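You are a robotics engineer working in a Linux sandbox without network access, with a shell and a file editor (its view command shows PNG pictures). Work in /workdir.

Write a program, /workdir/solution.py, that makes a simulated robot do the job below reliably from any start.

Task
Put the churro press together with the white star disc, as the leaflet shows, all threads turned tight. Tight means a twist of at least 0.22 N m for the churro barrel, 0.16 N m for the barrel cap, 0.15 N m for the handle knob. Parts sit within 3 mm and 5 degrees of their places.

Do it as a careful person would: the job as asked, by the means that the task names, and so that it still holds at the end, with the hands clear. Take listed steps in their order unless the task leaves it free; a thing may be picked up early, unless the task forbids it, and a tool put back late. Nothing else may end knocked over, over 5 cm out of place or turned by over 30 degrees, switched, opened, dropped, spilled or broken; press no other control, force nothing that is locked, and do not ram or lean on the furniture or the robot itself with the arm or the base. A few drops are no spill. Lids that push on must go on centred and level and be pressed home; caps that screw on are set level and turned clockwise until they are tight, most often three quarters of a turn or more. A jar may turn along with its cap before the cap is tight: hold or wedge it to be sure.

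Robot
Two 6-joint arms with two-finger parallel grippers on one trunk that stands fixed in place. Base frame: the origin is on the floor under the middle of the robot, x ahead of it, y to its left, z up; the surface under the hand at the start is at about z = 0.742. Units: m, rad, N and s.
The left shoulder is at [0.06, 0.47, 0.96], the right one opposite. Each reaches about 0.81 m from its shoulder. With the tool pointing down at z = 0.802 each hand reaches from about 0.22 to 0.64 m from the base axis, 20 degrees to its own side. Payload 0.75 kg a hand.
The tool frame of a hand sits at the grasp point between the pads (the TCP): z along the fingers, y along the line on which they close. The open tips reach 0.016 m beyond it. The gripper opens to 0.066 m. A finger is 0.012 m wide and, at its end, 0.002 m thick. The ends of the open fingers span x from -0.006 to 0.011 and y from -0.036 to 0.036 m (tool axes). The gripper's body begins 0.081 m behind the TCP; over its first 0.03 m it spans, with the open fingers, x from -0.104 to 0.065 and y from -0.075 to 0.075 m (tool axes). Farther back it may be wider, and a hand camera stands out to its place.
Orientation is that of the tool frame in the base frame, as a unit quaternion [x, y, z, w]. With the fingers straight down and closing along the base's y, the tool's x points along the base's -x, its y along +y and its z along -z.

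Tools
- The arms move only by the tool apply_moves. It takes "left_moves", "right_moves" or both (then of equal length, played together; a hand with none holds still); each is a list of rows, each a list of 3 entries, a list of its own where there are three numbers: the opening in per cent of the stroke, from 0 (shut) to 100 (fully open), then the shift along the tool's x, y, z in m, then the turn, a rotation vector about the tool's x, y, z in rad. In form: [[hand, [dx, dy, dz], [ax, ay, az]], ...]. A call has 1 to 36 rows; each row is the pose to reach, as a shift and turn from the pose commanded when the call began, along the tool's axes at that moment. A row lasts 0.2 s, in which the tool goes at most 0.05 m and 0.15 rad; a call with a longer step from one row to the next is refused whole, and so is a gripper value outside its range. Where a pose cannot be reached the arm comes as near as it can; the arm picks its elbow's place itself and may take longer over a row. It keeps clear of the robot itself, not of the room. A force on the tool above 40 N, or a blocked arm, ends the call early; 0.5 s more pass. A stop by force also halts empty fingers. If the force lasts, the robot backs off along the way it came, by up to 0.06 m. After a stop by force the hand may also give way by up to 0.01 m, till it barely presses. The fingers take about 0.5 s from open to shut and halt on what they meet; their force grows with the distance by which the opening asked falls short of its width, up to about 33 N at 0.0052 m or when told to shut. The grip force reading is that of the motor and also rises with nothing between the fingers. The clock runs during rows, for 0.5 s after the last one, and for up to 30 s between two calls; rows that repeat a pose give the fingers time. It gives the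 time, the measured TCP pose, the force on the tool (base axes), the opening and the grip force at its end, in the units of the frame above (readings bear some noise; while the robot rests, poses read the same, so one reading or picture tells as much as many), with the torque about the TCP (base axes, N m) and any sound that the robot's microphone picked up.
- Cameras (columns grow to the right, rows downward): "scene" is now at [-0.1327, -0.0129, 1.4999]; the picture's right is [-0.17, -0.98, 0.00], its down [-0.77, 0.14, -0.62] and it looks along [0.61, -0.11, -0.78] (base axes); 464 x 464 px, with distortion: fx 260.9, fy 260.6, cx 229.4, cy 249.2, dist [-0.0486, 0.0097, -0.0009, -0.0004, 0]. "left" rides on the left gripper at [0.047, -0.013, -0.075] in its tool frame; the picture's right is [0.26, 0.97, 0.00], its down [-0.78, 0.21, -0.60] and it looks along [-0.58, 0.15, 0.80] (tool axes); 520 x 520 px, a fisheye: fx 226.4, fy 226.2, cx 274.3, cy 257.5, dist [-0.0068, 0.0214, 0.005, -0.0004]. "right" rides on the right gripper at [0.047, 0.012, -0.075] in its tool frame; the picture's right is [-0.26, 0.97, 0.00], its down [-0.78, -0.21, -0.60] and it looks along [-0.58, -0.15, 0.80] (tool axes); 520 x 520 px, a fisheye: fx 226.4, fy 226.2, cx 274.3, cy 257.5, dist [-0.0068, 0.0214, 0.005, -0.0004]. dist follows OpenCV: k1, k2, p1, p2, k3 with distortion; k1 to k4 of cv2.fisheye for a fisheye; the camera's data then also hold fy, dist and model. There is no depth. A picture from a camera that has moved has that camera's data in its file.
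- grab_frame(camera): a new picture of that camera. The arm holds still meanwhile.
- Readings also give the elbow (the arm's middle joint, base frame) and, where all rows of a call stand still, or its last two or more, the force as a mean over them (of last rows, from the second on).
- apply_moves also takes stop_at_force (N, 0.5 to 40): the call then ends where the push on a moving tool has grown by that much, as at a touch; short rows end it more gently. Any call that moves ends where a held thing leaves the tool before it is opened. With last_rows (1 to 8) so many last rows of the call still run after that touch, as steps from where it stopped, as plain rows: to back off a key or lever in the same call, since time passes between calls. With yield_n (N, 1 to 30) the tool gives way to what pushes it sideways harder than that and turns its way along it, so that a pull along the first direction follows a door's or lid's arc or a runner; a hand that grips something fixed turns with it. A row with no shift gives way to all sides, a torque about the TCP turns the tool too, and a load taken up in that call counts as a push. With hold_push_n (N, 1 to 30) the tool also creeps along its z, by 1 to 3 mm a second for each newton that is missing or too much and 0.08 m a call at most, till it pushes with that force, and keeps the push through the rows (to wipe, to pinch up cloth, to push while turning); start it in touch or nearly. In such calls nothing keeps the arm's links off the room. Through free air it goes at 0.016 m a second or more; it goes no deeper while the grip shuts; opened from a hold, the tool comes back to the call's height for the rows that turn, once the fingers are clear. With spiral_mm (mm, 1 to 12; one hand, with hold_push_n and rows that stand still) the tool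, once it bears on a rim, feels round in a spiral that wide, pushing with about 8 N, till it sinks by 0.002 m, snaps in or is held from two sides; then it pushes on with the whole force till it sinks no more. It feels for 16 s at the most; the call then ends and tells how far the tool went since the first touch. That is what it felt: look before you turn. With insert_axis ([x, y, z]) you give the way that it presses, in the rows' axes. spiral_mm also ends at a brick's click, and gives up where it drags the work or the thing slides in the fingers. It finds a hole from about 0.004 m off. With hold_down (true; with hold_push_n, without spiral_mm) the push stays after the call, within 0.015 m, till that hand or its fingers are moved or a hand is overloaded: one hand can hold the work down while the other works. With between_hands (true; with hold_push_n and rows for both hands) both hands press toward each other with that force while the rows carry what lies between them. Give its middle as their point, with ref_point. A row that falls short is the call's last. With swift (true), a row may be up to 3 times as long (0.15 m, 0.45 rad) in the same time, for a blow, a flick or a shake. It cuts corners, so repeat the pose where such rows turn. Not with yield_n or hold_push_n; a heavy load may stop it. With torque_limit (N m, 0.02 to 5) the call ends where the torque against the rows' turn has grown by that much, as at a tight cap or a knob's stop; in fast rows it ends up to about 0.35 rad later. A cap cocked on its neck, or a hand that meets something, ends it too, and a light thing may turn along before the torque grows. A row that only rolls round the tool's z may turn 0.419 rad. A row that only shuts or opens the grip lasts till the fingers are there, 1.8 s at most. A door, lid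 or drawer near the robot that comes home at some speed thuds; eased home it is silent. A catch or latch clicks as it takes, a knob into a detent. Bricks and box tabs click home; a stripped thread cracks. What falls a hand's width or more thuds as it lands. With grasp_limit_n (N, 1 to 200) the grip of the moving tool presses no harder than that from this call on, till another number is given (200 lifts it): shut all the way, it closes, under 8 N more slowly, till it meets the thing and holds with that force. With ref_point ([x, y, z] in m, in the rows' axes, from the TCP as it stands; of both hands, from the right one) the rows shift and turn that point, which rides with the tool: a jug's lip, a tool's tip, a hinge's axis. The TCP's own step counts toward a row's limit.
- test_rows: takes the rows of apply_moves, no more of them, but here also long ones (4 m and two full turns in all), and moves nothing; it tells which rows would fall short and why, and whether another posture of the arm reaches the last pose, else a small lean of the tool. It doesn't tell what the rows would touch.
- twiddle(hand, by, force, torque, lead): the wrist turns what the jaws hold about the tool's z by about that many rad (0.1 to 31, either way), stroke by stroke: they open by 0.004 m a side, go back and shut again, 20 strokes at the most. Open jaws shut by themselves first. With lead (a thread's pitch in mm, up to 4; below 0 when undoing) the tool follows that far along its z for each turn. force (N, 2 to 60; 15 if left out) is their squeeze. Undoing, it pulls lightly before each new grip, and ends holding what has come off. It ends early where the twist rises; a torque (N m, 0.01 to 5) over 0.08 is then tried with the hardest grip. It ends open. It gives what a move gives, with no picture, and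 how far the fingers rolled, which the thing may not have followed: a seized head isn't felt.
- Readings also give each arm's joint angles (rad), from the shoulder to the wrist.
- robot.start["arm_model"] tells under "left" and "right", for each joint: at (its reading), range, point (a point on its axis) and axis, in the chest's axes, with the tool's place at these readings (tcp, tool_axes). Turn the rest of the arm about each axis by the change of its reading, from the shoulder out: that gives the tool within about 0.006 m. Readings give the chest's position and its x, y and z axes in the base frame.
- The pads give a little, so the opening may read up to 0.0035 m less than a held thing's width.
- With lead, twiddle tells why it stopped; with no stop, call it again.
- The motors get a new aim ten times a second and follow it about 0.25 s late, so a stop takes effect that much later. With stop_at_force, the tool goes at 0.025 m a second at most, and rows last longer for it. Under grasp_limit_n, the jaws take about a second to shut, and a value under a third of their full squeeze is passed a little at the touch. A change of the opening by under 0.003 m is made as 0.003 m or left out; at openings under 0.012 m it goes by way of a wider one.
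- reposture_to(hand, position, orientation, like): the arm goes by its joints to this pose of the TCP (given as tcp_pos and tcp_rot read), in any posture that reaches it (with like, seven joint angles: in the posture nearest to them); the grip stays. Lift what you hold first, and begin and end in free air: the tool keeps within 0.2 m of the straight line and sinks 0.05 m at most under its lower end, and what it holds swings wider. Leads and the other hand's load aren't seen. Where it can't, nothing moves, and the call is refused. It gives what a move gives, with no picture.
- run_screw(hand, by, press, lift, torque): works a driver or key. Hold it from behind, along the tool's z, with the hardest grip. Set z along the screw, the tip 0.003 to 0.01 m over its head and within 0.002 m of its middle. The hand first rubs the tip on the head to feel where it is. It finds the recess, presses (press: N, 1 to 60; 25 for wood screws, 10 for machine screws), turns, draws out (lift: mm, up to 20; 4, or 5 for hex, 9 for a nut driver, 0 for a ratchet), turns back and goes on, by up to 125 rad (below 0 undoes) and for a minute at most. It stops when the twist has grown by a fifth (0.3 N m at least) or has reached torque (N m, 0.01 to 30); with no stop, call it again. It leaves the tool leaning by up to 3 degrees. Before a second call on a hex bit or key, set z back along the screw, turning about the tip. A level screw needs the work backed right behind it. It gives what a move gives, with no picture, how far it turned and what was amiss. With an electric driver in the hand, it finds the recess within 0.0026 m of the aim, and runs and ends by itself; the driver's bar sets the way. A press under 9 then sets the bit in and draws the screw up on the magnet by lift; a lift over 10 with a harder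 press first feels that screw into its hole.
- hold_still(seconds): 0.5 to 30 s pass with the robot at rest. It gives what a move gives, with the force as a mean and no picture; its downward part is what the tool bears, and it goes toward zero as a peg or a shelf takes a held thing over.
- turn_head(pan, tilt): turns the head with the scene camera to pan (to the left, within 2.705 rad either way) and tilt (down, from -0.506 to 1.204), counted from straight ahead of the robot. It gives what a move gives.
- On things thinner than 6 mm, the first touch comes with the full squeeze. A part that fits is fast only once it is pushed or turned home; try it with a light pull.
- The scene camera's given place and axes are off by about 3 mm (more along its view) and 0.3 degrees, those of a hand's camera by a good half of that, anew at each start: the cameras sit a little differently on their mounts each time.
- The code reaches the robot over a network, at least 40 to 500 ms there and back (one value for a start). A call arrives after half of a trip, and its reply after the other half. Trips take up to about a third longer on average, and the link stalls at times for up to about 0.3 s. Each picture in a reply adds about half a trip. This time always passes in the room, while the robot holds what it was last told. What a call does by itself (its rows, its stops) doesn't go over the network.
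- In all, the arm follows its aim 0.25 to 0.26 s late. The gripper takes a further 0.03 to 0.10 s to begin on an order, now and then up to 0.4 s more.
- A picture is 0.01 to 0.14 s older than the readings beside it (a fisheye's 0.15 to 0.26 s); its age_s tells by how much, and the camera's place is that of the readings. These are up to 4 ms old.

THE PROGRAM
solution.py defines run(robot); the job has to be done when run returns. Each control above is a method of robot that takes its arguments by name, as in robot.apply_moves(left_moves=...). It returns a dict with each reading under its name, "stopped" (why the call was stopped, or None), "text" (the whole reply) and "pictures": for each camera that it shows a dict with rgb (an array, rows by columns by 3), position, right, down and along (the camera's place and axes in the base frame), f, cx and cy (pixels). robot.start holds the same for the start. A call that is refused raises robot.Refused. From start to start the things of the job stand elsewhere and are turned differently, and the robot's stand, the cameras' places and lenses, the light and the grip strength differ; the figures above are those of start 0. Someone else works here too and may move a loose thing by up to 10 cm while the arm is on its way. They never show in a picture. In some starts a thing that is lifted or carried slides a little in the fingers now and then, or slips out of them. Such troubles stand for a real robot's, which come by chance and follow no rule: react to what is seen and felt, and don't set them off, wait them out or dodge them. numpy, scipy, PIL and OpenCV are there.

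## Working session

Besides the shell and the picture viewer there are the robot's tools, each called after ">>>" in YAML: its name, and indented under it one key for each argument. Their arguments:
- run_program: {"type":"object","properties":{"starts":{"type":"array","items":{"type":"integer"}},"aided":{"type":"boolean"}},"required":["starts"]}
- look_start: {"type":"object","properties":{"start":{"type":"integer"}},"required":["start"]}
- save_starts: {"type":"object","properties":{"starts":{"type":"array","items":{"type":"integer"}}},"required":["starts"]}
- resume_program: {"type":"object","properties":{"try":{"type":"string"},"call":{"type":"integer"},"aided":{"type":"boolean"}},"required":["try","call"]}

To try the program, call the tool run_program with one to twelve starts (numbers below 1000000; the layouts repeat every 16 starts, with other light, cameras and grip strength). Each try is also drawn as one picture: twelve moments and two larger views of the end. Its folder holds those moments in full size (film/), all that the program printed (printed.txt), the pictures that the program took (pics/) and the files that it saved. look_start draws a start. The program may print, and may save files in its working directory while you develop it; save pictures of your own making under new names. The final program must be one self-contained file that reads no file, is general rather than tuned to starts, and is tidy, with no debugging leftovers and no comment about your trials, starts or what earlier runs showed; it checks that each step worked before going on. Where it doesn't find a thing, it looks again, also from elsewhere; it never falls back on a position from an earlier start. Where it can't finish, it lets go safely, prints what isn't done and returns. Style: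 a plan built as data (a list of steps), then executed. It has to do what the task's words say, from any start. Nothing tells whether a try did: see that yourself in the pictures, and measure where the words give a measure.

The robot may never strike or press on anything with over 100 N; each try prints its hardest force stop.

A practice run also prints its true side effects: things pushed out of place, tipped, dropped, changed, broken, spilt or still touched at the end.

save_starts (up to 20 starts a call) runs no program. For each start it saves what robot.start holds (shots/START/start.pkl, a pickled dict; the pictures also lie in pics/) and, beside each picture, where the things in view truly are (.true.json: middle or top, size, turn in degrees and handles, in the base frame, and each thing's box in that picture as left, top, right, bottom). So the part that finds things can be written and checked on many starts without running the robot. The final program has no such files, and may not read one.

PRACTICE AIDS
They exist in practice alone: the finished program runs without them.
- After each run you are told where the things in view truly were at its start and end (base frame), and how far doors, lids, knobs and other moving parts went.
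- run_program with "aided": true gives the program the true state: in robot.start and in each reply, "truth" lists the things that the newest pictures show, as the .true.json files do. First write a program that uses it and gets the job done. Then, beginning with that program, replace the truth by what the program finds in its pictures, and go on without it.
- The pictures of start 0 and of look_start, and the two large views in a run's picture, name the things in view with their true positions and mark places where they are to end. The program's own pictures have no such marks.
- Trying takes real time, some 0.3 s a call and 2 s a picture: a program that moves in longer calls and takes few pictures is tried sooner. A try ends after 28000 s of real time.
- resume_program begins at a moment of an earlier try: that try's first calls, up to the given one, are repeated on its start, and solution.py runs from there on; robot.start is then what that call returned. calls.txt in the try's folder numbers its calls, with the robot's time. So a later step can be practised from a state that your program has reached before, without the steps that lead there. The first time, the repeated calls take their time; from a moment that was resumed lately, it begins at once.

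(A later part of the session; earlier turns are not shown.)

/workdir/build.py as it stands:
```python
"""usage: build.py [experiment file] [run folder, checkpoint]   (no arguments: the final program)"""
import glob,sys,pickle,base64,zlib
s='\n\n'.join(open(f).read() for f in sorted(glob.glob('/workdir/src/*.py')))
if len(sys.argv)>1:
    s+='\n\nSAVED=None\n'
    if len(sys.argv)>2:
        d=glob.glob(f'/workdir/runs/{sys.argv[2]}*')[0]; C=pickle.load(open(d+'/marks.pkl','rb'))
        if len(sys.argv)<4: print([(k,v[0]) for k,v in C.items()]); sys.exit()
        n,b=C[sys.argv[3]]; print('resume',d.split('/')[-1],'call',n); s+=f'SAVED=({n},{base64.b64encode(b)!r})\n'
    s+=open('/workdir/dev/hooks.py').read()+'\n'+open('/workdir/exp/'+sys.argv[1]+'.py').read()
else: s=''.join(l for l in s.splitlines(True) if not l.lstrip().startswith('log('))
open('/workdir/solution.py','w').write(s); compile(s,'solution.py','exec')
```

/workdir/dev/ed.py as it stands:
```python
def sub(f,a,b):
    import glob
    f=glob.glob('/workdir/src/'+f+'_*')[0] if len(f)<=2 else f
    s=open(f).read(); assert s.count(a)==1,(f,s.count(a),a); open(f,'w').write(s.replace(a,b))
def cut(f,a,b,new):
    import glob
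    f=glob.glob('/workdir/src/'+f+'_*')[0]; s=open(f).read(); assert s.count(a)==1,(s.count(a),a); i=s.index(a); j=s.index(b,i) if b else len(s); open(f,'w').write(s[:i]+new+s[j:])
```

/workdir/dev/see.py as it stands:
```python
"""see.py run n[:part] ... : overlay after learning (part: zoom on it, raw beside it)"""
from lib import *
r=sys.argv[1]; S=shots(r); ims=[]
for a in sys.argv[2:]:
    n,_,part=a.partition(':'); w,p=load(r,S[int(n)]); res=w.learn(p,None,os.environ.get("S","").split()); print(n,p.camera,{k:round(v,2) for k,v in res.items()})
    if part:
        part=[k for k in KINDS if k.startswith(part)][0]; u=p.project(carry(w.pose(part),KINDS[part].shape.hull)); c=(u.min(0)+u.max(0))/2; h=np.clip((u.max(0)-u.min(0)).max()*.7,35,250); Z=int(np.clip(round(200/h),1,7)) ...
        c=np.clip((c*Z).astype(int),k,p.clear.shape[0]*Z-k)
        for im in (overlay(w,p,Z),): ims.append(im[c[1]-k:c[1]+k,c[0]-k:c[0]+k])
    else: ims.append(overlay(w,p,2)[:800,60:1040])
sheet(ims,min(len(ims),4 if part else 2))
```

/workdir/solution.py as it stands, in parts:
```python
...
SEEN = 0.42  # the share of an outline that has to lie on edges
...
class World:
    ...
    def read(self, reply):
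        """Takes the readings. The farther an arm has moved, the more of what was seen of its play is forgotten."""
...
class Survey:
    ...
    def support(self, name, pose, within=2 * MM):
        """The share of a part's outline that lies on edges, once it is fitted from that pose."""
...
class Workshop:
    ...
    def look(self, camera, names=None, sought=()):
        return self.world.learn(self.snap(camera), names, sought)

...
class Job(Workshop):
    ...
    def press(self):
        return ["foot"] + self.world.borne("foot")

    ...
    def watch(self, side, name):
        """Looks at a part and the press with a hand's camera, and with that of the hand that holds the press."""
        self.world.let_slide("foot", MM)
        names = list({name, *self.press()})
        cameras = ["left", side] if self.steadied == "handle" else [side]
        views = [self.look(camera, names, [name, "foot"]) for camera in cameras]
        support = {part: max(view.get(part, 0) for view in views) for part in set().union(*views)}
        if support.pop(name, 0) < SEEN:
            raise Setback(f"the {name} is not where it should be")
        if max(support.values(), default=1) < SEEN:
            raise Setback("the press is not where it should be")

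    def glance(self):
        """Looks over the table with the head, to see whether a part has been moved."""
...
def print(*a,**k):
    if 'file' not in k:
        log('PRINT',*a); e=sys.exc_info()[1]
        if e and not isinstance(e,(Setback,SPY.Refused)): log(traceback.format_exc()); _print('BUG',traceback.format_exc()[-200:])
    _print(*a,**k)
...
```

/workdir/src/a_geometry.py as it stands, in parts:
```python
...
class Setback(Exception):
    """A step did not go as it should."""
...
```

>>> run_program:
  starts: [76,80,82,87,88,89,90,91,92,93]
  aided: true

```text
start 76: the program ran to its end; ended at 1333 s after 760 calls; force stops 0; side effects: none; picture: runs/052_start76/film.png
truly, at the start (base frame, m): churro press foot middle [0.5, 0.11, 0.753], turned -169.0 degrees; star disc middle [0.39, 0.318, 0.756], turned 88.0 degrees; sealing ring middle [0.305, 0.322, 0.755], turned 88.0 degrees; plunger middle [0.42, -0.121, 0.822], turned -7.0 degrees; cross handle middle [0.237, 0.048, 0.743], turned 112.0 degrees; churro barrel middle [0.525, -0.015, 0.762], turned 88.0 degrees; barrel cap middle [0.368, 0.065, 0.745], turned -154.0 degrees; handle knob middle [0.342, 0.139, 0.745], turned -132.0 degrees; disc board middle [0.39, 0.318, 0.744], turned -92.0 degrees; ribbon disc middle [0.474, 0.315, 0.756], turned 88.0 degrees; clamp bar middle [0.442, 0.445, 0.742], turned -87.0 degrees; leaflet middle [0.711, 0.144, 0.868], turned -86.0 degrees; hoof yoke middle [0.447, 0.52, 0.771], turned -87.0 degrees
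truly, at the end (base frame, m): churro press foot middle [0.311, -0.062, 0.753], turned 170.0 degrees; cross handle middle [0.311, -0.063, 0.921], turned -141.0 degrees; churro barrel middle [0.311, -0.062, 0.823], turned 81.0 degrees; barrel cap middle [0.311, -0.062, 0.885], turned -84.0 degrees; handle knob middle [0.311, -0.063, 0.937], turned -44.0 degrees; wooden post middle [0.276, 0.617, 0.749], turned -87.0 degrees; hoof yoke middle [0.447, 0.52, 0.771], turned -87.0 degrees; clamp bar middle [0.442, 0.445, 0.742], turned -87.0 degrees; brown pizza box right front ear middle [0.449, -0.553, 0.737], turned to -0.0 degrees (shut 90.0, open 0.0); disc board middle [0.389, 0.318, 0.744], turned -92.0 degrees; brown pizza box right side middle [0.456, -0.67, 0.737], turned to 0.0 degrees (shut 90.0, open 0.0); ribbon disc middle [0.474, 0.315, 0.756], turned 88.0 degrees; wooden brace middle [0.26, 0.817, 0.744], turned -87.0 degrees
truly, parts that move: brown pizza box right front ear turns from 90 (shut) to 0 (open) degrees: -0 at the start, -0 to -0 on the way, -0 at the end; brown pizza box right side turns from 90 (shut) to 0 (open) degrees: 0 at the start, 0 to 0 on the way, 0 at the end; brown pizza box inner wall turns from 90 (shut) to 0 (open) degrees: 0 at the start, 0 to 0 on the way, 0 at the end; brown pizza box wall top turns from 90 (shut) to 0 (open) degrees: -0 at the start, -0 to -0 on the way, -0 at the end; brown pizza box front wall turns from 90 (shut) to 0 (open) degrees: -0 at the start, -0 to -0 on the way, -0 at the end
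slide 0
put_on handle: the right arm fell short: stopped in row 6 (right hand): the held thing left the tool; the commanded pose is now the measured one
done 13 calls 759

start 80: the program ran to its end; ended at 1300 s after 715 calls; force stops 0; side effects: none; picture: runs/052_start80/film.png
truly, at the start (base frame, m): churro press foot middle [0.528, -0.17, 0.756], turned 139.0 degrees; star disc middle [0.365, 0.168, 0.759], turned 88.0 degrees; sealing ring middle [0.28, 0.172, 0.758], turned 88.0 degrees; plunger middle [0.347, -0.031, 0.824], turned 10.0 degrees; cross handle middle [0.436, 0.038, 0.745], turned 152.0 degrees; churro barrel middle [0.66, -0.284, 0.765], turned 114.0 degrees; barrel cap middle [0.354, -0.18, 0.748], turned 12.0 degrees; handle knob middle [0.433, -0.165, 0.748], turned -68.0 degrees; disc board middle [0.365, 0.168, 0.747], turned -92.0 degrees; ribbon disc middle [0.45, 0.165, 0.759], turned 88.0 degrees; clamp bar middle [0.496, 0.287, 0.745], turned -92.0 degrees; hoof yoke middle [0.508, 0.362, 0.774], turned -92.0 degrees
truly, at the end (base frame, m): churro press foot middle [0.341, -0.073, 0.756], turned -169.0 degrees; cross handle middle [0.341, -0.073, 0.923], turned 49.0 degrees; churro barrel middle [0.341, -0.073, 0.826], turned 19.0 degrees; barrel cap middle [0.341, -0.073, 0.887], turned 86.0 degrees; handle knob middle [0.34, -0.073, 0.94], turned -39.0 degrees; wooden post middle [0.347, 0.475, 0.752], turned -92.0 degrees; wooden brace middle [0.35, 0.675, 0.747], turned -92.0 degrees; brown pizza box right front ear middle [0.41, -0.706, 0.74], turned to -0.0 degrees (shut 90.0, open 0.0); ham stand board middle [0.517, 0.612, 0.763], turned -92.0 degrees; glide ring middle [0.363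, 0.772, 0.743], turned 88.0 degrees; hoof yoke middle [0.508, 0.362, 0.774], turned -92.0 degrees
truly, parts that move: brown pizza box right front ear turns from 90 (shut) to 0 (open) degrees: -0 at the start, -0 to -0 on the way, -0 at the end; brown pizza box inner wall turns from 90 (shut) to 0 (open) degrees: 0 at the start, 0 to 0 on the way, 0 at the end
slide 15
done 13 calls 714

start 82: the program ran to its end; ended at 1552 s after 854 calls; force stops 0; side effects: none; picture: runs/052_start82/film.png
truly, at the start (base frame, m): churro press foot middle [0.464, 0.131, 0.75], turned 174.0 degrees; star disc middle [0.393, 0.275, 0.753], turned 92.0 degrees; sealing ring middle [0.308, 0.271, 0.752], turned 92.0 degrees; plunger middle [0.356, 0.097, 0.818], turned -86.0 degrees; cross handle middle [0.555, -0.039, 0.739], turned -176.0 degrees; churro barrel middle [0.334, -0.097, 0.758], turned 70.0 degrees; barrel cap middle [0.597, 0.122, 0.742], turned -77.0 degrees; handle knob middle [0.445, 0.388, 0.741], turned 168.0 degrees; ribbon disc middle [0.478, 0.279, 0.753], turned 92.0 degrees; disc board middle [0.393, 0.275, 0.741], turned -88.0 degrees; clamp bar middle [0.48, 0.455, 0.739], turned -83.0 degrees; hoof yoke middle [0.481, 0.53, 0.768], turned -83.0 degrees; leaflet middle [0.785, 0.24, 0.864], turned -79.0 degrees; wooden post middle [0.305, 0.617, 0.746], turned -83.0 degrees
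truly, at the end (base frame, m): churro press foot middle [0.338, -0.075, 0.75], turned 109.0 degrees; cross handle middle [0.338, -0.075, 0.917], turned 49.0 degrees; churro barrel middle [0.338, -0.075, 0.82], turned 91.0 degrees; barrel cap middle [0.338, -0.075, 0.881], turned -128.0 degrees; handle knob middle [0.337, -0.076, 0.934], turned 113.0 degrees; wooden post middle [0.305, 0.617, 0.746], turned -83.0 degrees; hoof yoke middle [0.481, 0.53, 0.768], turned -83.0 degrees; clamp bar middle [0.48, 0.455, 0.739], turned -83.0 degrees; disc board middle [0.397, 0.272, 0.741], turned -87.0 degrees; wooden brace middle [0.277, 0.815, 0.741], turned -83.0 degrees
truly, parts that move: brown pizza box inner wall turns from 90 (shut) to 0 (open) degrees: 0 at the start, 0 to 0 on the way, 0 at the end; brown pizza box wall top turns from 90 (shut) to 0 (open) degrees: -0 at the start, -0 to -0 on the way, -0 at the end; brown pizza box right front ear turns from 90 (shut) to 0 (open) degrees: -0 at the start, -0 to -0 on the way, -0 at the end; brown pizza box front wall turns from 90 (shut) to 0 (open) degrees: -0 at the start, -0 to -0 on the way, -0 at the end
site foot: the right arm fell short: stopped in row 6 (right hand): the held thing left the tool; the commanded pose is now the measured one
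drop_in star disc: the left arm fell short: stopped in row 9 (left hand): the held thing left the tool; the commanded pose is now the measured one
slide 9
done 13 calls 853

start 87: the program ran to its end; ended at 1143 s after 645 calls; force stops 0; side effects: none; picture: runs/052_start87/film.png
truly, at the start (base frame, m): churro press foot middle [0.551, 0.115, 0.766], turned -4.0 degrees; star disc middle [0.452, 0.271, 0.769], turned 102.0 degrees; sealing ring middle [0.369, 0.254, 0.768], turned 102.0 degrees; plunger middle [0.385, -0.16, 0.834], turned 24.0 degrees; cross handle middle [0.362, -0.044, 0.755], turned 148.0 degrees; churro barrel middle [0.505, -0.096, 0.774], turned 36.0 degrees; barrel cap middle [0.444, 0.055, 0.758], turned -98.0 degrees; handle knob middle [0.566, 0.004, 0.757], turned 37.0 degrees; disc board middle [0.452, 0.271, 0.757], turned -78.0 degrees; ribbon disc middle [0.535, 0.288, 0.769], turned 102.0 degrees; clamp bar middle [0.51, 0.387, 0.755], turned -92.0 degrees; hoof yoke middle [0.522, 0.461, 0.784], turned -92.0 degrees; wooden post middle [0.361, 0.573, 0.762], turned -92.0 degrees; leaflet middle [0.752, 0.128, 0.88], turned -81.0 degrees
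truly, at the end (base frame, m): churro press foot middle [0.333, -0.051, 0.766], turned -29.0 degrees; plunger middle [0.333, -0.051, 0.862], turned 47.0 degrees; cross handle middle [0.332, -0.051, 0.933], turned 50.0 degrees; churro barrel middle [0.333, -0.051, 0.836], turned -180.0 degrees; barrel cap middle [0.333, -0.051, 0.897], turned 1.0 degrees; handle knob middle [0.332, -0.052, 0.95], turned 170.0 degrees; wooden post middle [0.361, 0.573, 0.762], turned -92.0 degrees; brown pizza box right front ear middle [0.429, -0.607, 0.749], turned to -0.0 degrees (shut 90.0, open 0.0); hoof yoke middle [0.522, 0.461, 0.784], turned -92.0 degrees; wooden brace middle [0.362, 0.774, 0.757], turned -92.0 degrees; brown pizza box right side middle [0.425, -0.724, 0.749], turned to 0.0 degrees (shut 90.0, open 0.0); clamp bar middle [0.51, 0.387, 0.755], turned -92.0 degrees; brown pizza box inner wall middle [0.541, -0.558, 0.749], turned to 0.0 degrees (shut 90.0, open 0.0); brown pizza box wall top middle [0.54, -0.585, 0.749], turned to -0.0 degrees (shut 90.0, open 0.0); brown pizza box front wall middle [0.539, -0.612, 0.749], turned to -0.0 degrees (shut 90.0, open 0.0)
truly, parts that move: brown pizza box right front ear turns from 90 (shut) to 0 (open) degrees: -0 at the start, -0 to -0 on the way, -0 at the end; brown pizza box right side turns from 90 (shut) to 0 (open) degrees: 0 at the start, 0 to 0 on the way, 0 at the end; brown pizza box inner wall turns from 90 (shut) to 0 (open) degrees: 0 at the start, 0 to 0 on the way, 0 at the end; brown pizza box wall top turns from 90 (shut) to 0 (open) degrees: -0 at the start, -0 to -0 on the way, -0 at the end; brown pizza box front wall turns from 90 (shut) to 0 (open) degrees: -0 at the start, -0 to -0 on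 the way, -0 at the end
slide 0
done 13 calls 644

start 88: the program ran to its end; ended at 1405 s after 819 calls; force stops 0; side effects: none; picture: runs/052_start88/film.png
truly, at the start (base frame, m): churro press foot middle [0.4, -0.201, 0.761], turned 35.0 degrees; star disc middle [0.459, 0.164, 0.764], turned 100.0 degrees; sealing ring middle [0.375, 0.149, 0.763], turned 100.0 degrees; plunger middle [0.462, 0.042, 0.83], turned 81.0 degrees; cross handle middle [0.567, -0.136, 0.751], turned 161.0 degrees; churro barrel middle [0.554, 0.02, 0.77], turned -19.0 degrees; barrel cap middle [0.349, 0.03, 0.753], turned 175.0 degrees; handle knob middle [0.295, -0.205, 0.753], turned 70.0 degrees; disc board middle [0.459, 0.164, 0.752], turned -80.0 degrees; ribbon disc middle [0.542, 0.179, 0.764], turned 100.0 degrees; clamp bar middle [0.533, 0.278, 0.75], turned -90.0 degrees; hoof yoke middle [0.543, 0.353, 0.779], turned -90.0 degrees; wooden post middle [0.378, 0.46, 0.757], turned -90.0 degrees
truly, at the end (base frame, m): churro press foot middle [0.325, -0.089, 0.761], turned 30.0 degrees; plunger middle [0.325, -0.089, 0.858], turned -41.0 degrees; cross handle middle [0.325, -0.088, 0.929], turned -130.0 degrees; churro barrel middle [0.325, -0.089, 0.831], turned 170.0 degrees; barrel cap middle [0.325, -0.089, 0.893], turned 154.0 degrees; handle knob middle [0.326, -0.088, 0.945], turned 179.0 degrees; wooden post middle [0.378, 0.46, 0.757], turned -90.0 degrees; wooden brace middle [0.374, 0.66, 0.752], turned -90.0 degrees; glide ring middle [0.383, 0.758, 0.748], turned 90.0 degrees; ham stand board middle [0.543, 0.603, 0.768], turned -90.0 degrees
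slide 9
put_on plunger: the plunger does not come into line with the barrel
done 13 calls 818

start 89: the program ran to its end; ended at 1668 s after 768 calls; force stops 0; side effects: none; picture: runs/052_start89/film.png
truly, at the start (base frame, m): churro press foot middle [0.505, -0.173, 0.766], turned 138.0 degrees; star disc middle [0.512, 0.157, 0.769], turned 84.0 degrees; sealing ring middle [0.427, 0.166, 0.768], turned 84.0 degrees; plunger middle [0.631, -0.064, 0.834], turned -82.0 degrees; cross handle middle [0.377, -0.019, 0.755], turned -93.0 degrees; churro barrel middle [0.613, 0.029, 0.775], turned 8.0 degrees; barrel cap middle [0.642, -0.147, 0.758], turned -47.0 degrees; handle knob middle [0.424, 0.07, 0.757], turned -3.0 degrees; disc board middle [0.512, 0.157, 0.757], turned -96.0 degrees; ribbon disc middle [0.596, 0.149, 0.769], turned 84.0 degrees; clamp bar middle [0.56, 0.373, 0.755], turned -91.0 degrees
truly, at the end (base frame, m): churro press foot middle [0.348, -0.147, 0.766], turned 112.0 degrees; plunger middle [0.348, -0.147, 0.862], turned 9.0 degrees; cross handle middle [0.348, -0.147, 0.933], turned -80.0 degrees; churro barrel middle [0.348, -0.147, 0.836], turned 51.0 degrees; barrel cap middle [0.348, -0.147, 0.897], turned 48.0 degrees; handle knob middle [0.348, -0.147, 0.95], turned 125.0 degrees; wooden post middle [0.408, 0.557, 0.762], turned -91.0 degrees; wooden brace middle [0.406, 0.757, 0.757], turned -91.0 degrees; brown pizza box right front ear middle [0.496, -0.622, 0.749], turned to -0.0 degrees (shut 90.0, open 0.0)
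truly, parts that move: brown pizza box right front ear turns from 90 (shut) to 0 (open) degrees: -0 at the start, -0 to -0 on the way, -0 at the end; brown pizza box inner wall turns from 90 (shut) to 0 (open) degrees: 0 at the start, 0 to 0 on the way, 0 at the end; brown pizza box wall top turns from 90 (shut) to 0 (open) degrees: -0 at the start, -0 to -0 on the way, -0 at the end; brown pizza box front wall turns from 90 (shut) to 0 (open) degrees: -0 at the start, -0 to -0 on the way, -0 at the end
drop_in ring: the press is not where it should be
slide 0
put_on handle: the right arm fell short: stopped in row 9 (right hand): the held thing left the tool; the commanded pose is now the measured one
done 13 calls 767

start 90: the program ran to its end; ended at 1424 s after 641 calls; force stops 0; side effects: none; picture: runs/052_start90/film.png
truly, at the start (base frame, m): churro press foot middle [0.559, -0.246, 0.765], turned 153.0 degrees; star disc middle [0.432, 0.137, 0.768], turned 99.0 degrees; sealing ring middle [0.348, 0.123, 0.767], turned 99.0 degrees; plunger middle [0.462, -0.14, 0.834], turned 71.0 degrees; cross handle middle [0.549, -0.006, 0.755], turned 174.0 degrees; churro barrel middle [0.714, -0.244, 0.774], turned 104.0 degrees; barrel cap middle [0.314, -0.271, 0.757], turned -176.0 degrees; handle knob middle [0.44, -0.264, 0.757], turned 123.0 degrees; disc board middle [0.432, 0.137, 0.756], turned -81.0 degrees; ribbon disc middle [0.516, 0.151, 0.768], turned 99.0 degrees; clamp bar middle [0.538, 0.262, 0.754], turned -91.0 degrees; hoof yoke middle [0.549, 0.337, 0.783], turned -91.0 degrees; leaflet middle [0.772, 0.054, 0.88], turned -96.0 degrees
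truly, at the end (base frame, m): churro press foot middle [0.332, -0.07, 0.765], turned 153.0 degrees; plunger middle [0.332, -0.071, 0.862], turned 46.0 degrees; cross handle middle [0.332, -0.07, 0.933], turned -130.0 degrees; churro barrel middle [0.332, -0.07, 0.835], turned -107.0 degrees; barrel cap middle [0.332, -0.07, 0.897], turned -177.0 degrees; handle knob middle [0.332, -0.071, 0.949], turned 151.0 degrees; wooden post middle [0.386, 0.447, 0.761], turned -91.0 degrees; wooden brace middle [0.385, 0.647, 0.756], turned -91.0 degrees; glide ring middle [0.396, 0.744, 0.752], turned 89.0 degrees; ham stand board middle [0.553, 0.587, 0.772], turned -91.0 degrees
truly, parts that move: brown pizza box inner wall turns from 90 (shut) to 0 (open) degrees: 0 at the start, 0 to 0 on the way, 0 at the end; brown pizza box wall top turns from 90 (shut) to 0 (open) degrees: -0 at the start, -0 to -0 on the way, -0 at the end; brown pizza box front wall turns from 90 (shut) to 0 (open) degrees: -0 at the start, -0 to -0 on the way, -0 at the end; brown pizza box right front ear turns from 90 (shut) to 0 (open) degrees: -0 at the start, -0 to -0 on the way, -0 at the end
slide 15
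done 13 calls 640

start 91: the program ran to its end; ended at 1413 s after 665 calls; force stops 0; side effects: none; picture: runs/052_start91/film.png
truly, at the start (base frame, m): churro press foot middle [0.443, -0.013, 0.757], turned -117.0 degrees; star disc middle [0.462, 0.118, 0.76], turned 88.0 degrees; sealing ring middle [0.377, 0.121, 0.759], turned 88.0 degrees; plunger middle [0.291, -0.167, 0.825], turned -5.0 degrees; cross handle middle [0.412, -0.118, 0.746], turned -162.0 degrees; churro barrel middle [0.532, -0.231, 0.766], turned -37.0 degrees; barrel cap middle [0.397, -0.302, 0.749], turned 64.0 degrees; handle knob middle [0.565, -0.006, 0.748], turned 108.0 degrees; disc board middle [0.462, 0.118, 0.748], turned -92.0 degrees; ribbon disc middle [0.547, 0.116, 0.76], turned 88.0 degrees; clamp bar middle [0.473, 0.285, 0.746], turned -87.0 degrees; hoof yoke middle [0.479, 0.36, 0.775], turned -87.0 degrees
truly, at the end (base frame, m): churro press foot middle [0.31, -0.041, 0.757], turned 174.0 degrees; plunger middle [0.31, -0.041, 0.853], turned -58.0 degrees; cross handle middle [0.31, -0.041, 0.924], turned -141.0 degrees; churro barrel middle [0.31, -0.041, 0.827], turned -104.0 degrees; barrel cap middle [0.31, -0.041, 0.888], turned 43.0 degrees; handle knob middle [0.31, -0.041, 0.941], turned 121.0 degrees; wooden post middle [0.308, 0.458, 0.753], turned -87.0 degrees; wooden brace middle [0.293, 0.657, 0.748], turned -87.0 degrees; ham stand board middle [0.465, 0.61, 0.763], turned -87.0 degrees; glide ring middle [0.297, 0.756, 0.743], turned 93.0 degrees; hoof yoke middle [0.479, 0.36, 0.775], turned -87.0 degrees
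truly, parts that move: brown pizza box inner wall turns from 90 (shut) to 0 (open) degrees: 0 at the start, 0 to 0 on the way, 0 at the end; brown pizza box right front ear turns from 90 (shut) to 0 (open) degrees: -0 at the start, -0 to -0 on the way, -0 at the end; brown pizza box wall top turns from 90 (shut) to 0 (open) degrees: -0 at the start, -0 to -0 on the way, -0 at the end
slide 0
put_on knob: the knob is not where it should be
done 13 calls 664

start 92: the program ran to its end; ended at 1170 s after 575 calls; force stops 0; side effects: none; picture: runs/052_start92/film.png
truly, at the start (base frame, m): churro press foot middle [0.561, -0.087, 0.765], turned -169.0 degrees; star disc middle [0.451, 0.121, 0.768], turned 88.0 degrees; sealing ring middle [0.366, 0.125, 0.767], turned 88.0 degrees; plunger middle [0.481, -0.318, 0.834], turned -7.0 degrees; cross handle middle [0.299, -0.149, 0.755], turned 112.0 degrees; churro barrel middle [0.586, -0.212, 0.774], turned 88.0 degrees; barrel cap middle [0.43, -0.132, 0.757], turned -154.0 degrees; handle knob middle [0.404, -0.058, 0.757], turned -132.0 degrees; disc board middle [0.451, 0.121, 0.756], turned -92.0 degrees; ribbon disc middle [0.536, 0.118, 0.768], turned 88.0 degrees; clamp bar middle [0.503, 0.248, 0.754], turned -87.0 degrees; hoof yoke middle [0.509, 0.323, 0.783], turned -87.0 degrees; wooden post middle [0.338, 0.42, 0.761], turned -87.0 degrees
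truly, at the end (base frame, m): churro press foot middle [0.303, -0.009, 0.765], turned -72.0 degrees; cross handle middle [0.304, -0.008, 0.933], turned -141.0 degrees; churro barrel middle [0.303, -0.009, 0.835], turned 129.0 degrees; barrel cap middle [0.303, -0.009, 0.897], turned -157.0 degrees; handle knob middle [0.304, -0.008, 0.949], turned -103.0 degrees; wooden post middle [0.338, 0.42, 0.761], turned -87.0 degrees; wooden brace middle [0.322, 0.62, 0.756], turned -87.0 degrees; glide ring middle [0.326, 0.718, 0.752], turned 93.0 degrees; ham stand board middle [0.494, 0.573, 0.772], turned -87.0 degrees; hoof yoke middle [0.509, 0.323, 0.783], turned -87.0 degrees
truly, parts that move: brown pizza box inner wall turns from 90 (shut) to 0 (open) degrees: 0 at the start, 0 to 0 on the way, 0 at the end; brown pizza box wall top turns from 90 (shut) to 0 (open) degrees: -0 at the start, -0 to -0 on the way, -0 at the end
slide 9
done 13 calls 574

start 93: the program ran to its end; ended at 1349 s after 788 calls; force stops 0; side effects: none; picture: runs/052_start93/film.png
truly, at the start (base frame, m): churro press foot middle [0.467, -0.002, 0.758], turned -7.0 degrees; star disc middle [0.537, 0.139, 0.761], turned 106.0 degrees; sealing ring middle [0.455, 0.115, 0.76], turned 106.0 degrees; plunger middle [0.603, -0.18, 0.826], turned -19.0 degrees; cross handle middle [0.378, -0.005, 0.747], turned 87.0 degrees; churro barrel middle [0.624, 0.007, 0.767], turned -21.0 degrees; barrel cap middle [0.422, -0.149, 0.75], turned -67.0 degrees; handle knob middle [0.403, 0.245, 0.75], turned -29.0 degrees; disc board middle [0.537, 0.139, 0.749], turned -74.0 degrees; ribbon disc middle [0.619, 0.162, 0.761], turned 106.0 degrees; clamp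 bar middle [0.536, 0.359, 0.747], turned -85.0 degrees; hoof yoke middle [0.54, 0.435, 0.776], turned -85.0 degrees
truly, at the end (base frame, m): churro press foot middle [0.361, -0.067, 0.758], turned -18.0 degrees; cross handle middle [0.361, -0.067, 0.925], turned 99.0 degrees; churro barrel middle [0.361, -0.067, 0.828], turned 136.0 degrees; barrel cap middle [0.361, -0.067, 0.889], turned 75.0 degrees; handle knob middle [0.361, -0.068, 0.942], turned -46.0 degrees; wooden post middle [0.366, 0.527, 0.754], turned -85.0 degrees; wooden brace middle [0.344, 0.726, 0.749], turned -85.0 degrees; hoof yoke middle [0.54, 0.435, 0.776], turned -85.0 degrees
truly, parts that move: brown pizza box inner wall turns from 90 (shut) to 0 (open) degrees: 0 at the start, 0 to 0 on the way, 0 at the end; brown pizza box right front ear turns from 90 (shut) to 0 (open) degrees: -0 at the start, -0 to -0 on the way, -0 at the end; brown pizza box wall top turns from 90 (shut) to 0 (open) degrees: -0 at the start, -0 to -0 on the way, -0 at the end
slide 0
done 13 calls 787
```

```bash
cd /workdir && for r in 052_start80 052_start90 052_start88; do echo == $r; X='boar|ribb|cap|hand|knob|star|ring|foot' W=170 ./lg $r | awk '/STEP 6/{f=1} /STEP 7/{f=0} f' | awk '/STEADY/{f=1} f' | grep -v "see l"| head -30; done; X='boar|ribb|cap|hand|knob|plun|barr' ./pr 052_start89 6 3 | head -12
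```

```text
== 052_start80
301 STEADY barrel
315 see r plun:0.62[-1 -3 16] barr:0.88[-1 -2 -1]
315 LINE_UP plunger barrel
317 see r plun:0.85[-1 -2 8] barr:0.80[-2 -3 -1]
323 see r plun:0.81[-1 -3 8] barr:0.90[-1 -3 -1]
326 see r plun:0.85[-2 -3 8] barr:0.86[-2 -3 -1]
329 see r plun:0.83[-1 -2 8] barr:0.69[-2 -3 -1]
331 see r plun:0.82[-2 -3 8] barr:0.76[-1 -3 -1]
331 = [-0.58 -0.46 -0.34 -0.31 0.01 0.13] plunger [0.345, -0.072, 0.968] yaw -1.0 tilt 1 barrel [0.345, -0.072, 0.826] yaw -31.0 tilt 0
351 see r plun:0.74[3 1 2] barr:0.82[-1 -3 -1]
353 see r barr:0.87[-1 -3 -1]
356 CHECK_SEATED right plunger
357 see r plun:0.72[-1 -2 -0] barr:0.80[-1 -2 -1]
357 = [-0.33 -0.29 0.48] plunger [0.345, -0.072, 0.853] yaw -3.0 tilt 2 barrel [0.342, -0.073, 0.826] yaw -31.0 tilt 0
358 MARK 7
== 052_start90
287 STEADY barrel
300 see r plun:0.87[10 -1 1] barr:0.86[9 -2 0]
300 LINE_UP plunger barrel
302 see r plun:0.86[10 -0 0] barr:0.87[9 -2 0]
302 = [-0.01 0.64 -0.47 -0.44 0.3 0.02] plunger [0.331, -0.072, 0.986] yaw 77.0 tilt 0 barrel [0.332, -0.071, 0.835] yaw -86.0 tilt 0
324 see r barr:0.88[9 -2 0]
325 CHECK_SEATED right plunger
326 see r plun:0.68[10 -0 -1] barr:0.85[9 -2 0]
326 = [-0.25 -0.28 -1.41] plunger [0.332, -0.072, 0.862] yaw 78.0 tilt 1 barrel [0.332, -0.071, 0.835] yaw -86.0 tilt 0
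327 MARK 7
== 052_start88
278 STEADY barrel
292 see r plun:0.72[-3 -5 12] barr:0.87[-0 -5 0]
292 LINE_UP plunger barrel
294 see r plun:0.82[-2 -5 11] barr:0.89[-1 -5 -1]
298 see r plun:0.81[-3 -5 11] barr:0.86[-0 -5 -1]
307 see r plun:0.84[-3 -6 11] barr:0.84[-1 -6 -1]
320 see r plun:0.86[-3 -5 11] barr:0.85[-1 -4 -1]
323 see r plun:0.86[-3 -6 11] barr:0.78[-1 -5 -1]
336 see r plun:0.83[-3 -6 10] barr:0.88[-0 -4 0]
349 see r plun:0.76[-3 -5 9] barr:0.86[-0 -4 0]
355 PRINT put_on plunger: the plunger does not come into line with the barrel
355 RECOVER
361 SURVEY
384 = boar[5 -8 -2] ribb[4 -9 2] foot[-1 -6 2] cap[2 -6 2] hand[-1 -11 2] ring[-1 -6 2] star[-1 -7 1] plun[-8 -3 6] barr[-2 -6 2] knob[-2 -6 2]
384 STEP 0 site foot t 717.1 real 1142
384 SET_DOWN plunger [ 0.47 -0.18 0.75]
387 see r plun:0.87[-2 -9 8] 
394 see r plun:0.83[-2 -11 2] 
394 STEP 6 put_on plunger t None real 1170
395 see s plun:0.88[-2 -11 2] barr:0.88[-2 -6 2] 
395 PICK plunger r 0.0 0.137
398 see r plun:0.84[-2 -9 2] barr:0.94[-2 -6 1]
400 see r plun:0.81[-2 -9 2] barr:0.88[-2 -6 2]
404 see r plun:0.86[-3 -8 1] barr:0.88[-2 -6 1]
404 = 0.0108 plunger [0.473, -0.178, 0.864] yaw -39.0 tilt 0
406 STEADY barrel
419 see r plun:0.80[-2 -6 1] barr:0.87[-1 -6 1]
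419 LINE_UP plunger barrel
421 see r plun:0.78[-2 -5 1] barr:0.85[-1 -6 1]
434 see r plun:0.76[-2 -5 1] barr:0.86[-2 -6 1]
83 PICK ring l 0.52 0.002
86 see l ring:0.97[4 1 -2]
88 see l ring:0.93[4 1 -2]
101 see l ring:0.99[3 1 -2]
101 = 0.0061 ring [0.428, 0.167, 0.804] yaw 85.0 tilt 0
104 see l foot:0.36[2 3 -2] ring:0.89[1 2 -1] star:0.13[2 2 -2]
104 PRINT drop_in ring: the press is not where it should be
128 =  survey hand[2 -1 -3] knob[4 1 -2]
128 STEP 2 drop_in ring t 328.9 real 454
132 see l foot:0.65[1 0 -3] ring:0.90[1 2 -2] star:0.04[1 -1 -2]
--
483 see s foot:0.79[2 -1 -2] 
```

```bash
cd /workdir && X='boar|ribb|cap|hand|knob|plun|barr' W=170 ./lg 052_start89 | awk '/STEP 1 /{f=1} /STEP 3/{f=0} f'; cd dev; S="ring foot" python see.py 052_start89 104:foot 132:foot 81:foot 88:ring
```

```text
59 STEP 1 drop_in star disc t None real 222
60 see s foot:0.98[3 -1 -4] ring:0.00[4 1 -4] star:1.00[5 3 -4] 
60 PICK star disc l -0.52 0.002
65 see l ring:0.84[4 0 -3] star:1.00[4 1 -3] 
67 see l ring:0.96[4 0 -2] star:0.97[4 1 -3] 
72 see l ring:0.91[4 0 -2] star:0.97[3 0 -2] 
72 = 0.0482 star disc [0.512, 0.156, 0.805] yaw 84.0 tilt 0
75 see l foot:0.58[2 1 -2] star:0.96[2 2 -1]
75 LINE_UP star disc foot
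77 see l foot:0.58[1 1 -2] star:1.00[1 1 -2]
79 see l foot:0.56[2 1 -2] star:0.98[2 1 -2]
79 = [-0.06 -0.06 1.13 0.1 0.27 0.02] star disc [0.351, -0.145, 0.791] yaw 24.0 tilt 1 foot [0.351, -0.145, 0.766] yaw 153.0 tilt 0
81 CHECK_SEATED left star disc
82 see l foot:0.74[1 2 -2] star:0.94[2 1 -2]
82 = [ 0.17 -0.99 0.17] star disc [0.351, -0.146, 0.769] yaw 24.0 tilt 0 foot [0.351, -0.146, 0.766] yaw 153.0 tilt 0
82 MARK 2
82 STEP 2 drop_in ring t None real 275
83 see s foot:0.80[2 2 -2] 
83 PICK ring l 0.52 0.002
86 see l ring:0.97[4 1 -2]
88 see l ring:0.93[4 1 -2]
101 see l ring:0.99[3 1 -2]
101 = 0.0061 ring [0.428, 0.167, 0.804] yaw 85.0 tilt 0
104 see l foot:0.36[2 3 -2] ring:0.89[1 2 -1] star:0.13[2 2 -2]
104 PRINT drop_in ring: the press is not where it should be
104 RECOVER
108 SURVEY
128 = boar[4 0 -7] ribb[4 0 -3] foot[3 -0 -3] cap[3 -1 -3] hand[2 -1 -3] ring[4 4 -0] star[3 -1 -2] plun[4 -2 -2] barr[5 -0 -3] knob[4 1 -2]
128 STEP 2 drop_in ring t 328.9 real 454
132 see l foot:0.65[1 0 -3] ring:0.90[1 2 -2] star:0.04[1 -1 -2]
132 LINE_UP ring foot
134 see l foot:0.62[1 1 -3] ring:0.82[1 2 -1] star:0.02[1 -0 -2]
134 = [-0.07 0.06 0.82 -0.05 0.45 -0.05] ring [0.351, -0.147, 0.789] yaw -81.0 tilt 1 foot [0.351, -0.146, 0.766] yaw 153.0 tilt 0
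136 CHECK_SEATED left ring
137 see l foot:0.84[1 1 -3] ring:0.90[1 1 -3] star:0.04[1 0 -2]
137 = [ 0.1 -0.61 0.72] ring [0.351, -0.146, 0.774] yaw -80.0 tilt 0 foot [0.351, -0.146, 0.766] yaw 153.0 tilt 0
137 MARK 3
104 left {'foot': 0.36, 'ring': 0.89, 'star disc': 0.13}
132 left {'foot': 0.65, 'ring': 0.9, 'star disc': 0.04}Traceback (most recent call last):
  File "/workdir/dev/see.py", line 5, in <module>
    n,_,part=a.partition(':'); w,p=load(r,S[int(n)]); res=w.learn(p,None,os.environ.get("S","").split()); print(n,p.camera,{k:round(v,2) for k,v in res.items()})
                                          ~^^^^^^^^
KeyError: 81
```

View /workdir/dev/v.png

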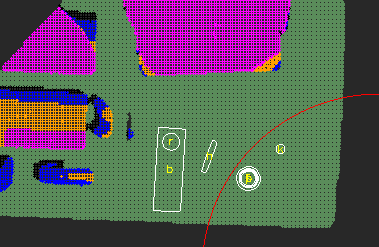

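```bash
cd /workdir/dev; S="ring foot" python see.py 052_start89 104:foot 132:foot 75:foot 137:foot
```

```text
104 left {'foot': 0.36, 'ring': 0.89, 'star disc': 0.13}
132 left {'foot': 0.65, 'ring': 0.9, 'star disc': 0.04}
75 left {'foot': 0.58, 'handle': 0.76, 'star disc': 0.96, 'plunger': 0.93}
137 left {'foot': 0.84, 'ring': 0.89, 'star disc': 0.05}
```

View /workdir/dev/v.png

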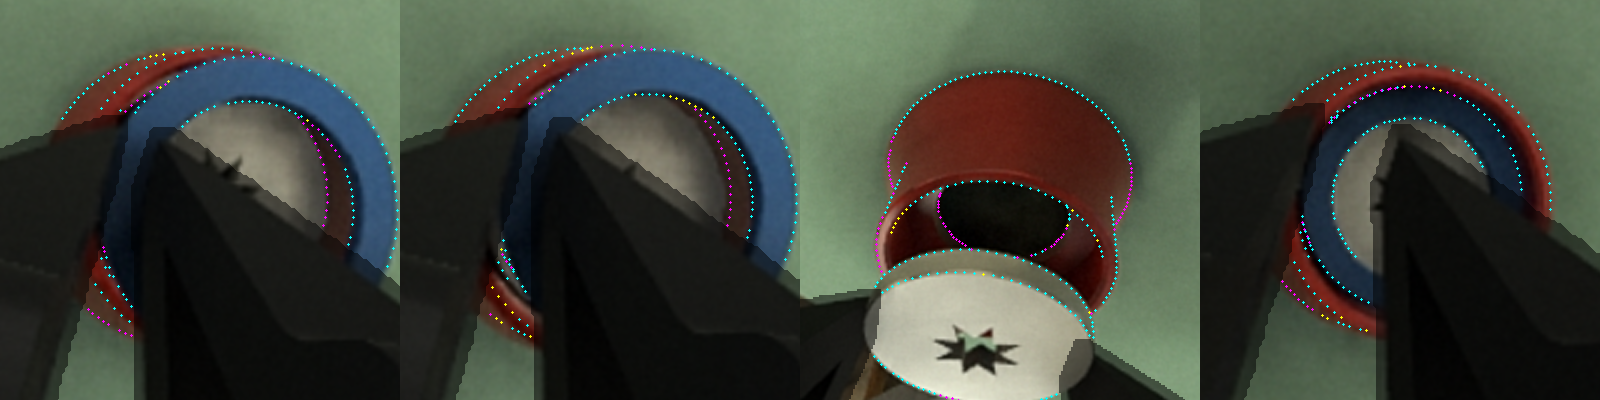

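```bash
cd /workdir && for d in runs/037* runs/04[3678]* runs/05[02]*; do awk '/STEP 2 /{f=1} /STEP 3/{exit} f' $d/log.txt | awk '/PICK ring/{match($0,/tilt=-?[0-9.]{1,4}/); t=substr($0,RSTART+5,RLENGTH-5); match($0,/aside=-?[0-9.]{1,4}/); a=substr($0,RSTART+6,RLENGTH-6); match($0,/side=.[lr]/); s=substr($0,RSTART+6,1)} / = 0.00/{g=1} /CHECK/{g=0} g&&/see [lr]/{ if(match($0,/foot:[0-9.]+/)){v=substr($0,RSTART+5,RLENGTH-5); if(m==""||v<m)m=v}} END{print s t, a, m}'; done | sort | awk '{k=$1" "$2; v[k]=v[k]" "$3} END{for(k in v) print k":"v[k]}' | sort
```

```text
 : 
l-0.26 -0.02: 0.64 0.67 0.69 0.70 0.74 0.74 0.75 0.77 0.77 0.78
l-0.26 0.02:  0.66 0.68 0.69 0.70 0.70 0.71 0.71 0.72 0.73 0.73 0.74 0.75 0.75 0.76 0.77 0.78 0.78 0.78 0.79 0.83
l0.0 -0.02: 0.70 0.72 0.73 0.73 0.75 0.75 0.76 0.76 0.78 0.79 0.80 0.80 0.85
l0.0 0.02:  0.68 0.72 0.74 0.75 0.76 0.77 0.77 0.77 0.78 0.80 0.82
l0.26 0.02: 0.43 0.68 0.69 0.71 0.76 0.77 0.79 0.79 0.82 0.86
l0.52 -0.02: 0.36 0.59 0.66
r0.0 -0.02: 0.67
r0.0 0.02: 0.79
```

```bash
cd /workdir && cat > dev/e_.py <<'EOF'
from ed import *
sub('g','''        if max(support.values(), default=1) < SEEN:
            raise Setback("the press is not where it should be")

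    def glance''','''        if max(support.values(), default=1) < SEEN:  # the hand may hide too much of it
            if max(self.look("scene", self.press()).values(), default=0) < 0.7:
                raise Setback("the press is not where it should be")

    def glance''')
EOF
(cd dev; python e_.py); python build.py; awk 'length>120{print FILENAME": "FNR": "length}' src/*.py; python - <<'EOF'
import re,ast,collections
s=open('/workdir/solution.py').read(); t=ast.parse(s); words=collections.Counter(re.findall(r'\w+',s))
names=set()
for n in ast.walk(t):
    if isinstance(n,(ast.FunctionDef,ast.ClassDef)): names.add(n.name)
    if isinstance(n,ast.Name) and isinstance(n.ctx,ast.Store): names.add(n.id)
    if isinstance(n,ast.Attribute) and isinstance(n.ctx,ast.Store): names.add(n.attr)
    if isinstance(n,ast.alias): names.add(n.asname or n.name)
print('once',[n for n in names if words[n]<2])
for f in ast.walk(t):
    if isinstance(f,ast.FunctionDef):
        st={n.id for n in ast.walk(f) if isinstance(n,ast.Name) and isinstance(n.ctx,ast.Store)}|{a.arg for a in f.args.args}
        ld={n.id for n in ast.walk(f) if isinstance(n,ast.Name) and isinstance(n.ctx,ast.Load)}
        if st-ld-{'_','self'}: print(f.name,st-ld-{'_','self'})
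EOF
cat src/a_geometry.py; sed -n 1,95p src/b_shapes.py
```

```text
src/c_vision.py: 116: 121
src/c_vision.py: 358: 126
src/c_vision.py: 376: 126
src/c_vision.py: 383: 121
src/cs_search.py: 80: 122
src/e_grasps.py: 80: 121
src/f_handling.py: 95: 121
src/g_assembly.py: 277: 127
src/g_assembly.py: 420: 141
src/g_assembly.py: 480: 143
once []
"""Assembles the churro press with two arms.

The parts are found by fitting their outlines to the pictures. One Kalman filter keeps their poses together
with the errors of the arms and cameras, so every picture also calibrates the robot. PLAN, at the end of the
file, lists the steps of the leaflet; each is carried out, checked and, if need be, tried again.
"""
import collections
import contextlib
import copy
import itertools
from dataclasses import dataclass, replace

import cv2
import numpy as np
from scipy import ndimage
from scipy.sparse.csgraph import dijkstra
from scipy.spatial import cKDTree
from scipy.spatial.distance import cdist
from scipy.spatial.transform import Rotation

MM = 0.001
DEG = np.pi / 180
UP = np.array([0.0, 0.0, 1.0])
SIDES = ("left", "right")


class Setback(Exception):
    """A step did not go as it should."""


# ---------------------------------------------------------------- poses (4 x 4 matrices)

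def norm(v):
    return np.linalg.norm(v, axis=-1)


def unit(v):
    return v / np.maximum(norm(v), 1e-12)[..., None]


def shift(x=0.0, y=0.0, z=0.0):
    pose = np.eye(4)
    pose[:3, 3] = x, y, z
    return pose


def turn(axis, angle):
    i, j = {"x": (1, 2), "y": (2, 0), "z": (0, 1)}[axis]
    pose = np.eye(4)
    pose[i, i] = pose[j, j] = np.cos(angle)
    pose[j, i] = np.sin(angle)
    pose[i, j] = -pose[j, i]
    return pose


def inverse(pose):
    back = np.eye(4)
    back[:3, :3] = pose[:3, :3].T
    back[:3, 3] = -pose[:3, 3] @ pose[:3, :3]
    return back


def carry(pose, points):
    return np.asarray(points) @ pose[:3, :3].T + pose[:3, 3]


def nudged(pose, twist):
    """The pose shifted by twist[:3] and turned about its own origin by twist[3:], both in the outer axes."""
    new = pose.copy()
    new[:3, :3] = cv2.Rodrigues(np.array(twist[3:], float))[0] @ pose[:3, :3]
    new[:3, 3] += twist[:3]
    return new


def gap(start, end):
    """The twist that nudges one pose into the other."""
    return np.r_[end[:3, 3] - start[:3, 3], Rotation.from_matrix(end[:3, :3] @ start[:3, :3].T).as_rotvec()]


def slope(function, x, entries):
    """How the pose function(x) moves with each of the given entries of x."""
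    here, columns = function(x), np.zeros((6, len(x)))
    for i in entries:
        near = x.copy()
        near[i] += 1e-6
        change = (function(near) - here) / 1e-6
        spin = change[:3, :3] @ here[:3, :3].T
        columns[:, i] = *change[:3, 3], spin[2, 1], spin[0, 2], spin[1, 0]
    return columns


def lean(pose):
    return np.arccos(np.clip(pose[2, 2], -1, 1))


def heading(pose):
    return np.arctan2(pose[1, 0], pose[0, 0])


def wrap(angle, period=2 * np.pi):
    return (angle + period / 2) % period - period / 2


def ramp(value, zero, one):
    return np.clip((value - zero) / (one - zero), 0, 1)


# ---------------------------------------------------------------- the arms (the left mirrors the right)

MIRROR = np.diag([1.0, -1.0, 1.0, 1.0])
DOWN = turn("y", np.pi)
SHOULDER = shift(0.06, -0.47, 0.96)
UPPER_ARM = shift(0.0595, 0, 0.3)
FOREARM, HAND = 0.3, 0.1997
JOINT_LOW = np.array([-3.054, -1.815, 0.035, -3.054, -1.832, -3.054])
JOINT_HIGH = np.array([3.054, 1.221, 3.106, 3.054, 2.199, 3.054])
STROKE = 0.0665


def sided(side, pose):
    return MIRROR @ pose @ MIRROR if side == "left" else pose


def links(side, q):
    """The frames of elbow, wrist and tool."""
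    elbow = SHOULDER @ turn("z", q[0]) @ turn("y", q[1]) @ UPPER_ARM
    wrist = elbow @ turn("y", q[2] - np.pi / 2) @ shift(FOREARM)
    tool = wrist @ turn("x", q[3]) @ turn("y", q[4] + np.pi / 2) @ turn("z", q[5]) @ shift(z=HAND)
    return sided(side, elbow), sided(side, wrist), sided(side, tool)


def postures(side, tool):
    """The joint angles that give a tool pose: one set for each way of bending the wrist, or none."""
    tool = sided(side, tool)
    wrist = tool[:3, 3] - HAND * tool[:3, 2] - SHOULDER[:3, 3]
    upper, crank = norm(UPPER_ARM[:3, 3]), np.arctan2(UPPER_ARM[0, 3], UPPER_ARM[2, 3])
    cosine = (wrist @ wrist - upper ** 2 - FOREARM ** 2) / (2 * upper * FOREARM)
    if abs(cosine) > 1:
        return []
    bend = np.arccos(cosine)
    waist, elbow = np.arctan2(wrist[1], wrist[0]), bend + crank
    shoulder = (np.arctan2(np.hypot(*wrist[:2]), wrist[2]) - crank
                - np.arctan2(FOREARM * np.sin(bend), upper + FOREARM * cosine))
    rest = turn("y", np.pi / 2 - shoulder - elbow) @ turn("z", -waist) @ tool
    found = []
    for way in (1, -1):
        roll, pitch = np.arctan2(way * rest[1, 2], -way * rest[2, 2]), way * np.arccos(np.clip(rest[0, 2], -1, 1))
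        spin = heading(turn("y", -pitch - np.pi / 2) @ turn("x", -roll) @ rest)
        found.append(np.array([waist, shoulder, elbow, roll, pitch, spin]))
    return found


def burden(q):
    """Roughly the torque of the arm's own weight on each joint."""
    forearm = q[1] + q[2] - np.pi / 2
    hand = 0.8 * (np.cos(forearm) * np.cos(q[4]) - np.sin(forearm) * np.sin(q[4]) * np.cos(q[3]))
    elbow = hand + 3.8 * np.cos(forearm)
    roll = -0.8 * np.cos(forearm) * np.sin(q[4]) * np.sin(q[3])
    return np.array([0, elbow + 6.6 * np.sin(q[1] + 0.2), elbow, roll, hand, 0])
# ---------------------------------------------------------------- the parts

class Shape:
    """A solid made of lofts. A loft is (colour, rings of corners, indices of the rings that show as creases)."""

    def __init__(self, *lofts):
        quads, normals, paints, edges = [], [], [], []
        for colour, rings, creases in lofts:
            paint = COLOURS.index(colour)
            ahead = np.roll(rings, -1, 1)
            above, across = np.roll(rings, -1, 0), np.roll(ahead, -1, 0)
            normal = unit(np.cross(across - rings, above - ahead))
            quads.append(np.stack([rings, ahead, across, above], 2).reshape(-1, 4, 3))
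            normals.append(normal.reshape(-1, 3))
            paints += [paint] * len(quads[-1])
            for k, i in np.ndindex(rings.shape[:2]):
                for end, first, second, crease in ((ahead[k, i], normal[k, i], normal[k - 1, i], k in creases),
                                                   (above[k, i], normal[k, i - 1], normal[k, i], False)):
                    run = end - rings[k, i]
                    if np.cross(first, second) @ run > 1e-9 and norm(run) > 0.2 * MM:
                        count = int(norm(run) / (2 * MM)) + 1
                        edges += [(*(rings[k, i] + run * (n + 0.5) / count), *unit(run), *first, *second,
                                   crease, paint) for n in range(count)]
        edges = np.array(edges)
        self.quads, self.normals, self.paints = np.vstack(quads), np.vstack(normals), np.array(paints)
        self.points, self.runs, self.first, self.second = np.split(edges[:, :12], 4, axis=1)
        self.creased, self.edge_paints = edges[:, 12] > 0, edges[:, 13].astype(int)
        self.middle = (self.points.min(0) + self.points.max(0)) / 2
        self.reach = norm(self.points - self.middle).max()
        self.height = self.points[:, 2].max()
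        self.skin = thinned(self.points, 3 * MM)
        self.hull = thinned(self.points, 14 * MM)

    def contour(self, pose, eye):
        """The edge points that face an eye: place, direction, outward side, paint, and which are only creases."""
        sight = carry(inverse(pose), eye) - self.points
        first, second = (sight * self.first).sum(1) > 0, (sight * self.second).sum(1) > 0
        shown = (first != second) | (first & self.creased)
        axes = pose[:3, :3].T
        return (carry(pose, self.points[shown]), self.runs[shown] @ axes,
                unit(self.first + self.second)[shown] @ axes, self.edge_paints[shown], (first & second)[shown])

    def strike(self, pose, eye, points):
        """Where rays from the eye through the points meet the solid (1 is at the point), and the paint there."""
        back = inverse(pose)
        eye = carry(back, eye)
        rays = carry(back, points) - eye
        depth, paint = np.full(len(rays), np.inf), np.full(len(rays), -1)
        near = np.flatnonzero(norm(np.cross(unit(rays), self.middle - eye)) < self.reach)
        level = ((self.quads[:, 0] - eye) * self.normals).sum(1)
        facing = level < 0
        if len(near) and facing.any():
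            corners = self.quads[facing] - eye
            walls = np.cross(corners, np.roll(corners, -1, 1))
            inside = np.all([rays[near] @ walls[:, k].T <= 0 for k in range(4)], axis=0)
            hits = np.where(inside, level[facing] / np.minimum(rays[near] @ self.normals[facing].T, -1e-12), np.inf)
            depth[near], paint[near] = hits.min(1), self.paints[facing][hits.argmin(1)]
        return depth, paint


def spread(points, cell):
    """The indices of one point for each cell of a grid."""
    return np.unique(np.floor(points / cell), axis=0, return_index=True)[1]


def thinned(points, cell):
    return points[spread(points, cell)]


def turned(colour, profile, creases=()):
    """A loft turned from (radius, height) pairs in mm."""
    angle = np.arange(48) * np.pi / 24
    return colour, MM * np.array([np.c_[r * np.cos(angle), r * np.sin(angle), np.full(48, z)]
                                  for r, z in profile]), creases


def milled(colour, profile, creases=()):
    """A loft of rectangles with cut corners: (half length, half width, cut, height) in mm."""
    rings = [[(a, b - c, z), (a - c, b, z), (c - a, b, z), (-a, b - c, z),
              (-a, c - b, z), (c - a, -b, z), (a - c, -b, z), (a, c - b, z)] for a, b, c, z in profile]
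    return colour, MM * np.array(rings, float), creases


def block(colour, half_length, half_width, bottom, top):
    return milled(colour, [(0, 0, 0, bottom), (half_length, half_width, 0.1, bottom),
                           (half_length, half_width, 0.1, top), (0, 0, 0, top)])


@dataclass
class Kind:
    """What is known of a part beforehand."""
    shape: Shape
    colour: str
    rests: tuple            # the leans of its axis at which it can lie, the usual one first
    symmetry: float = 0.0   # the turn about its axis after which it looks the same; 0 if round
```

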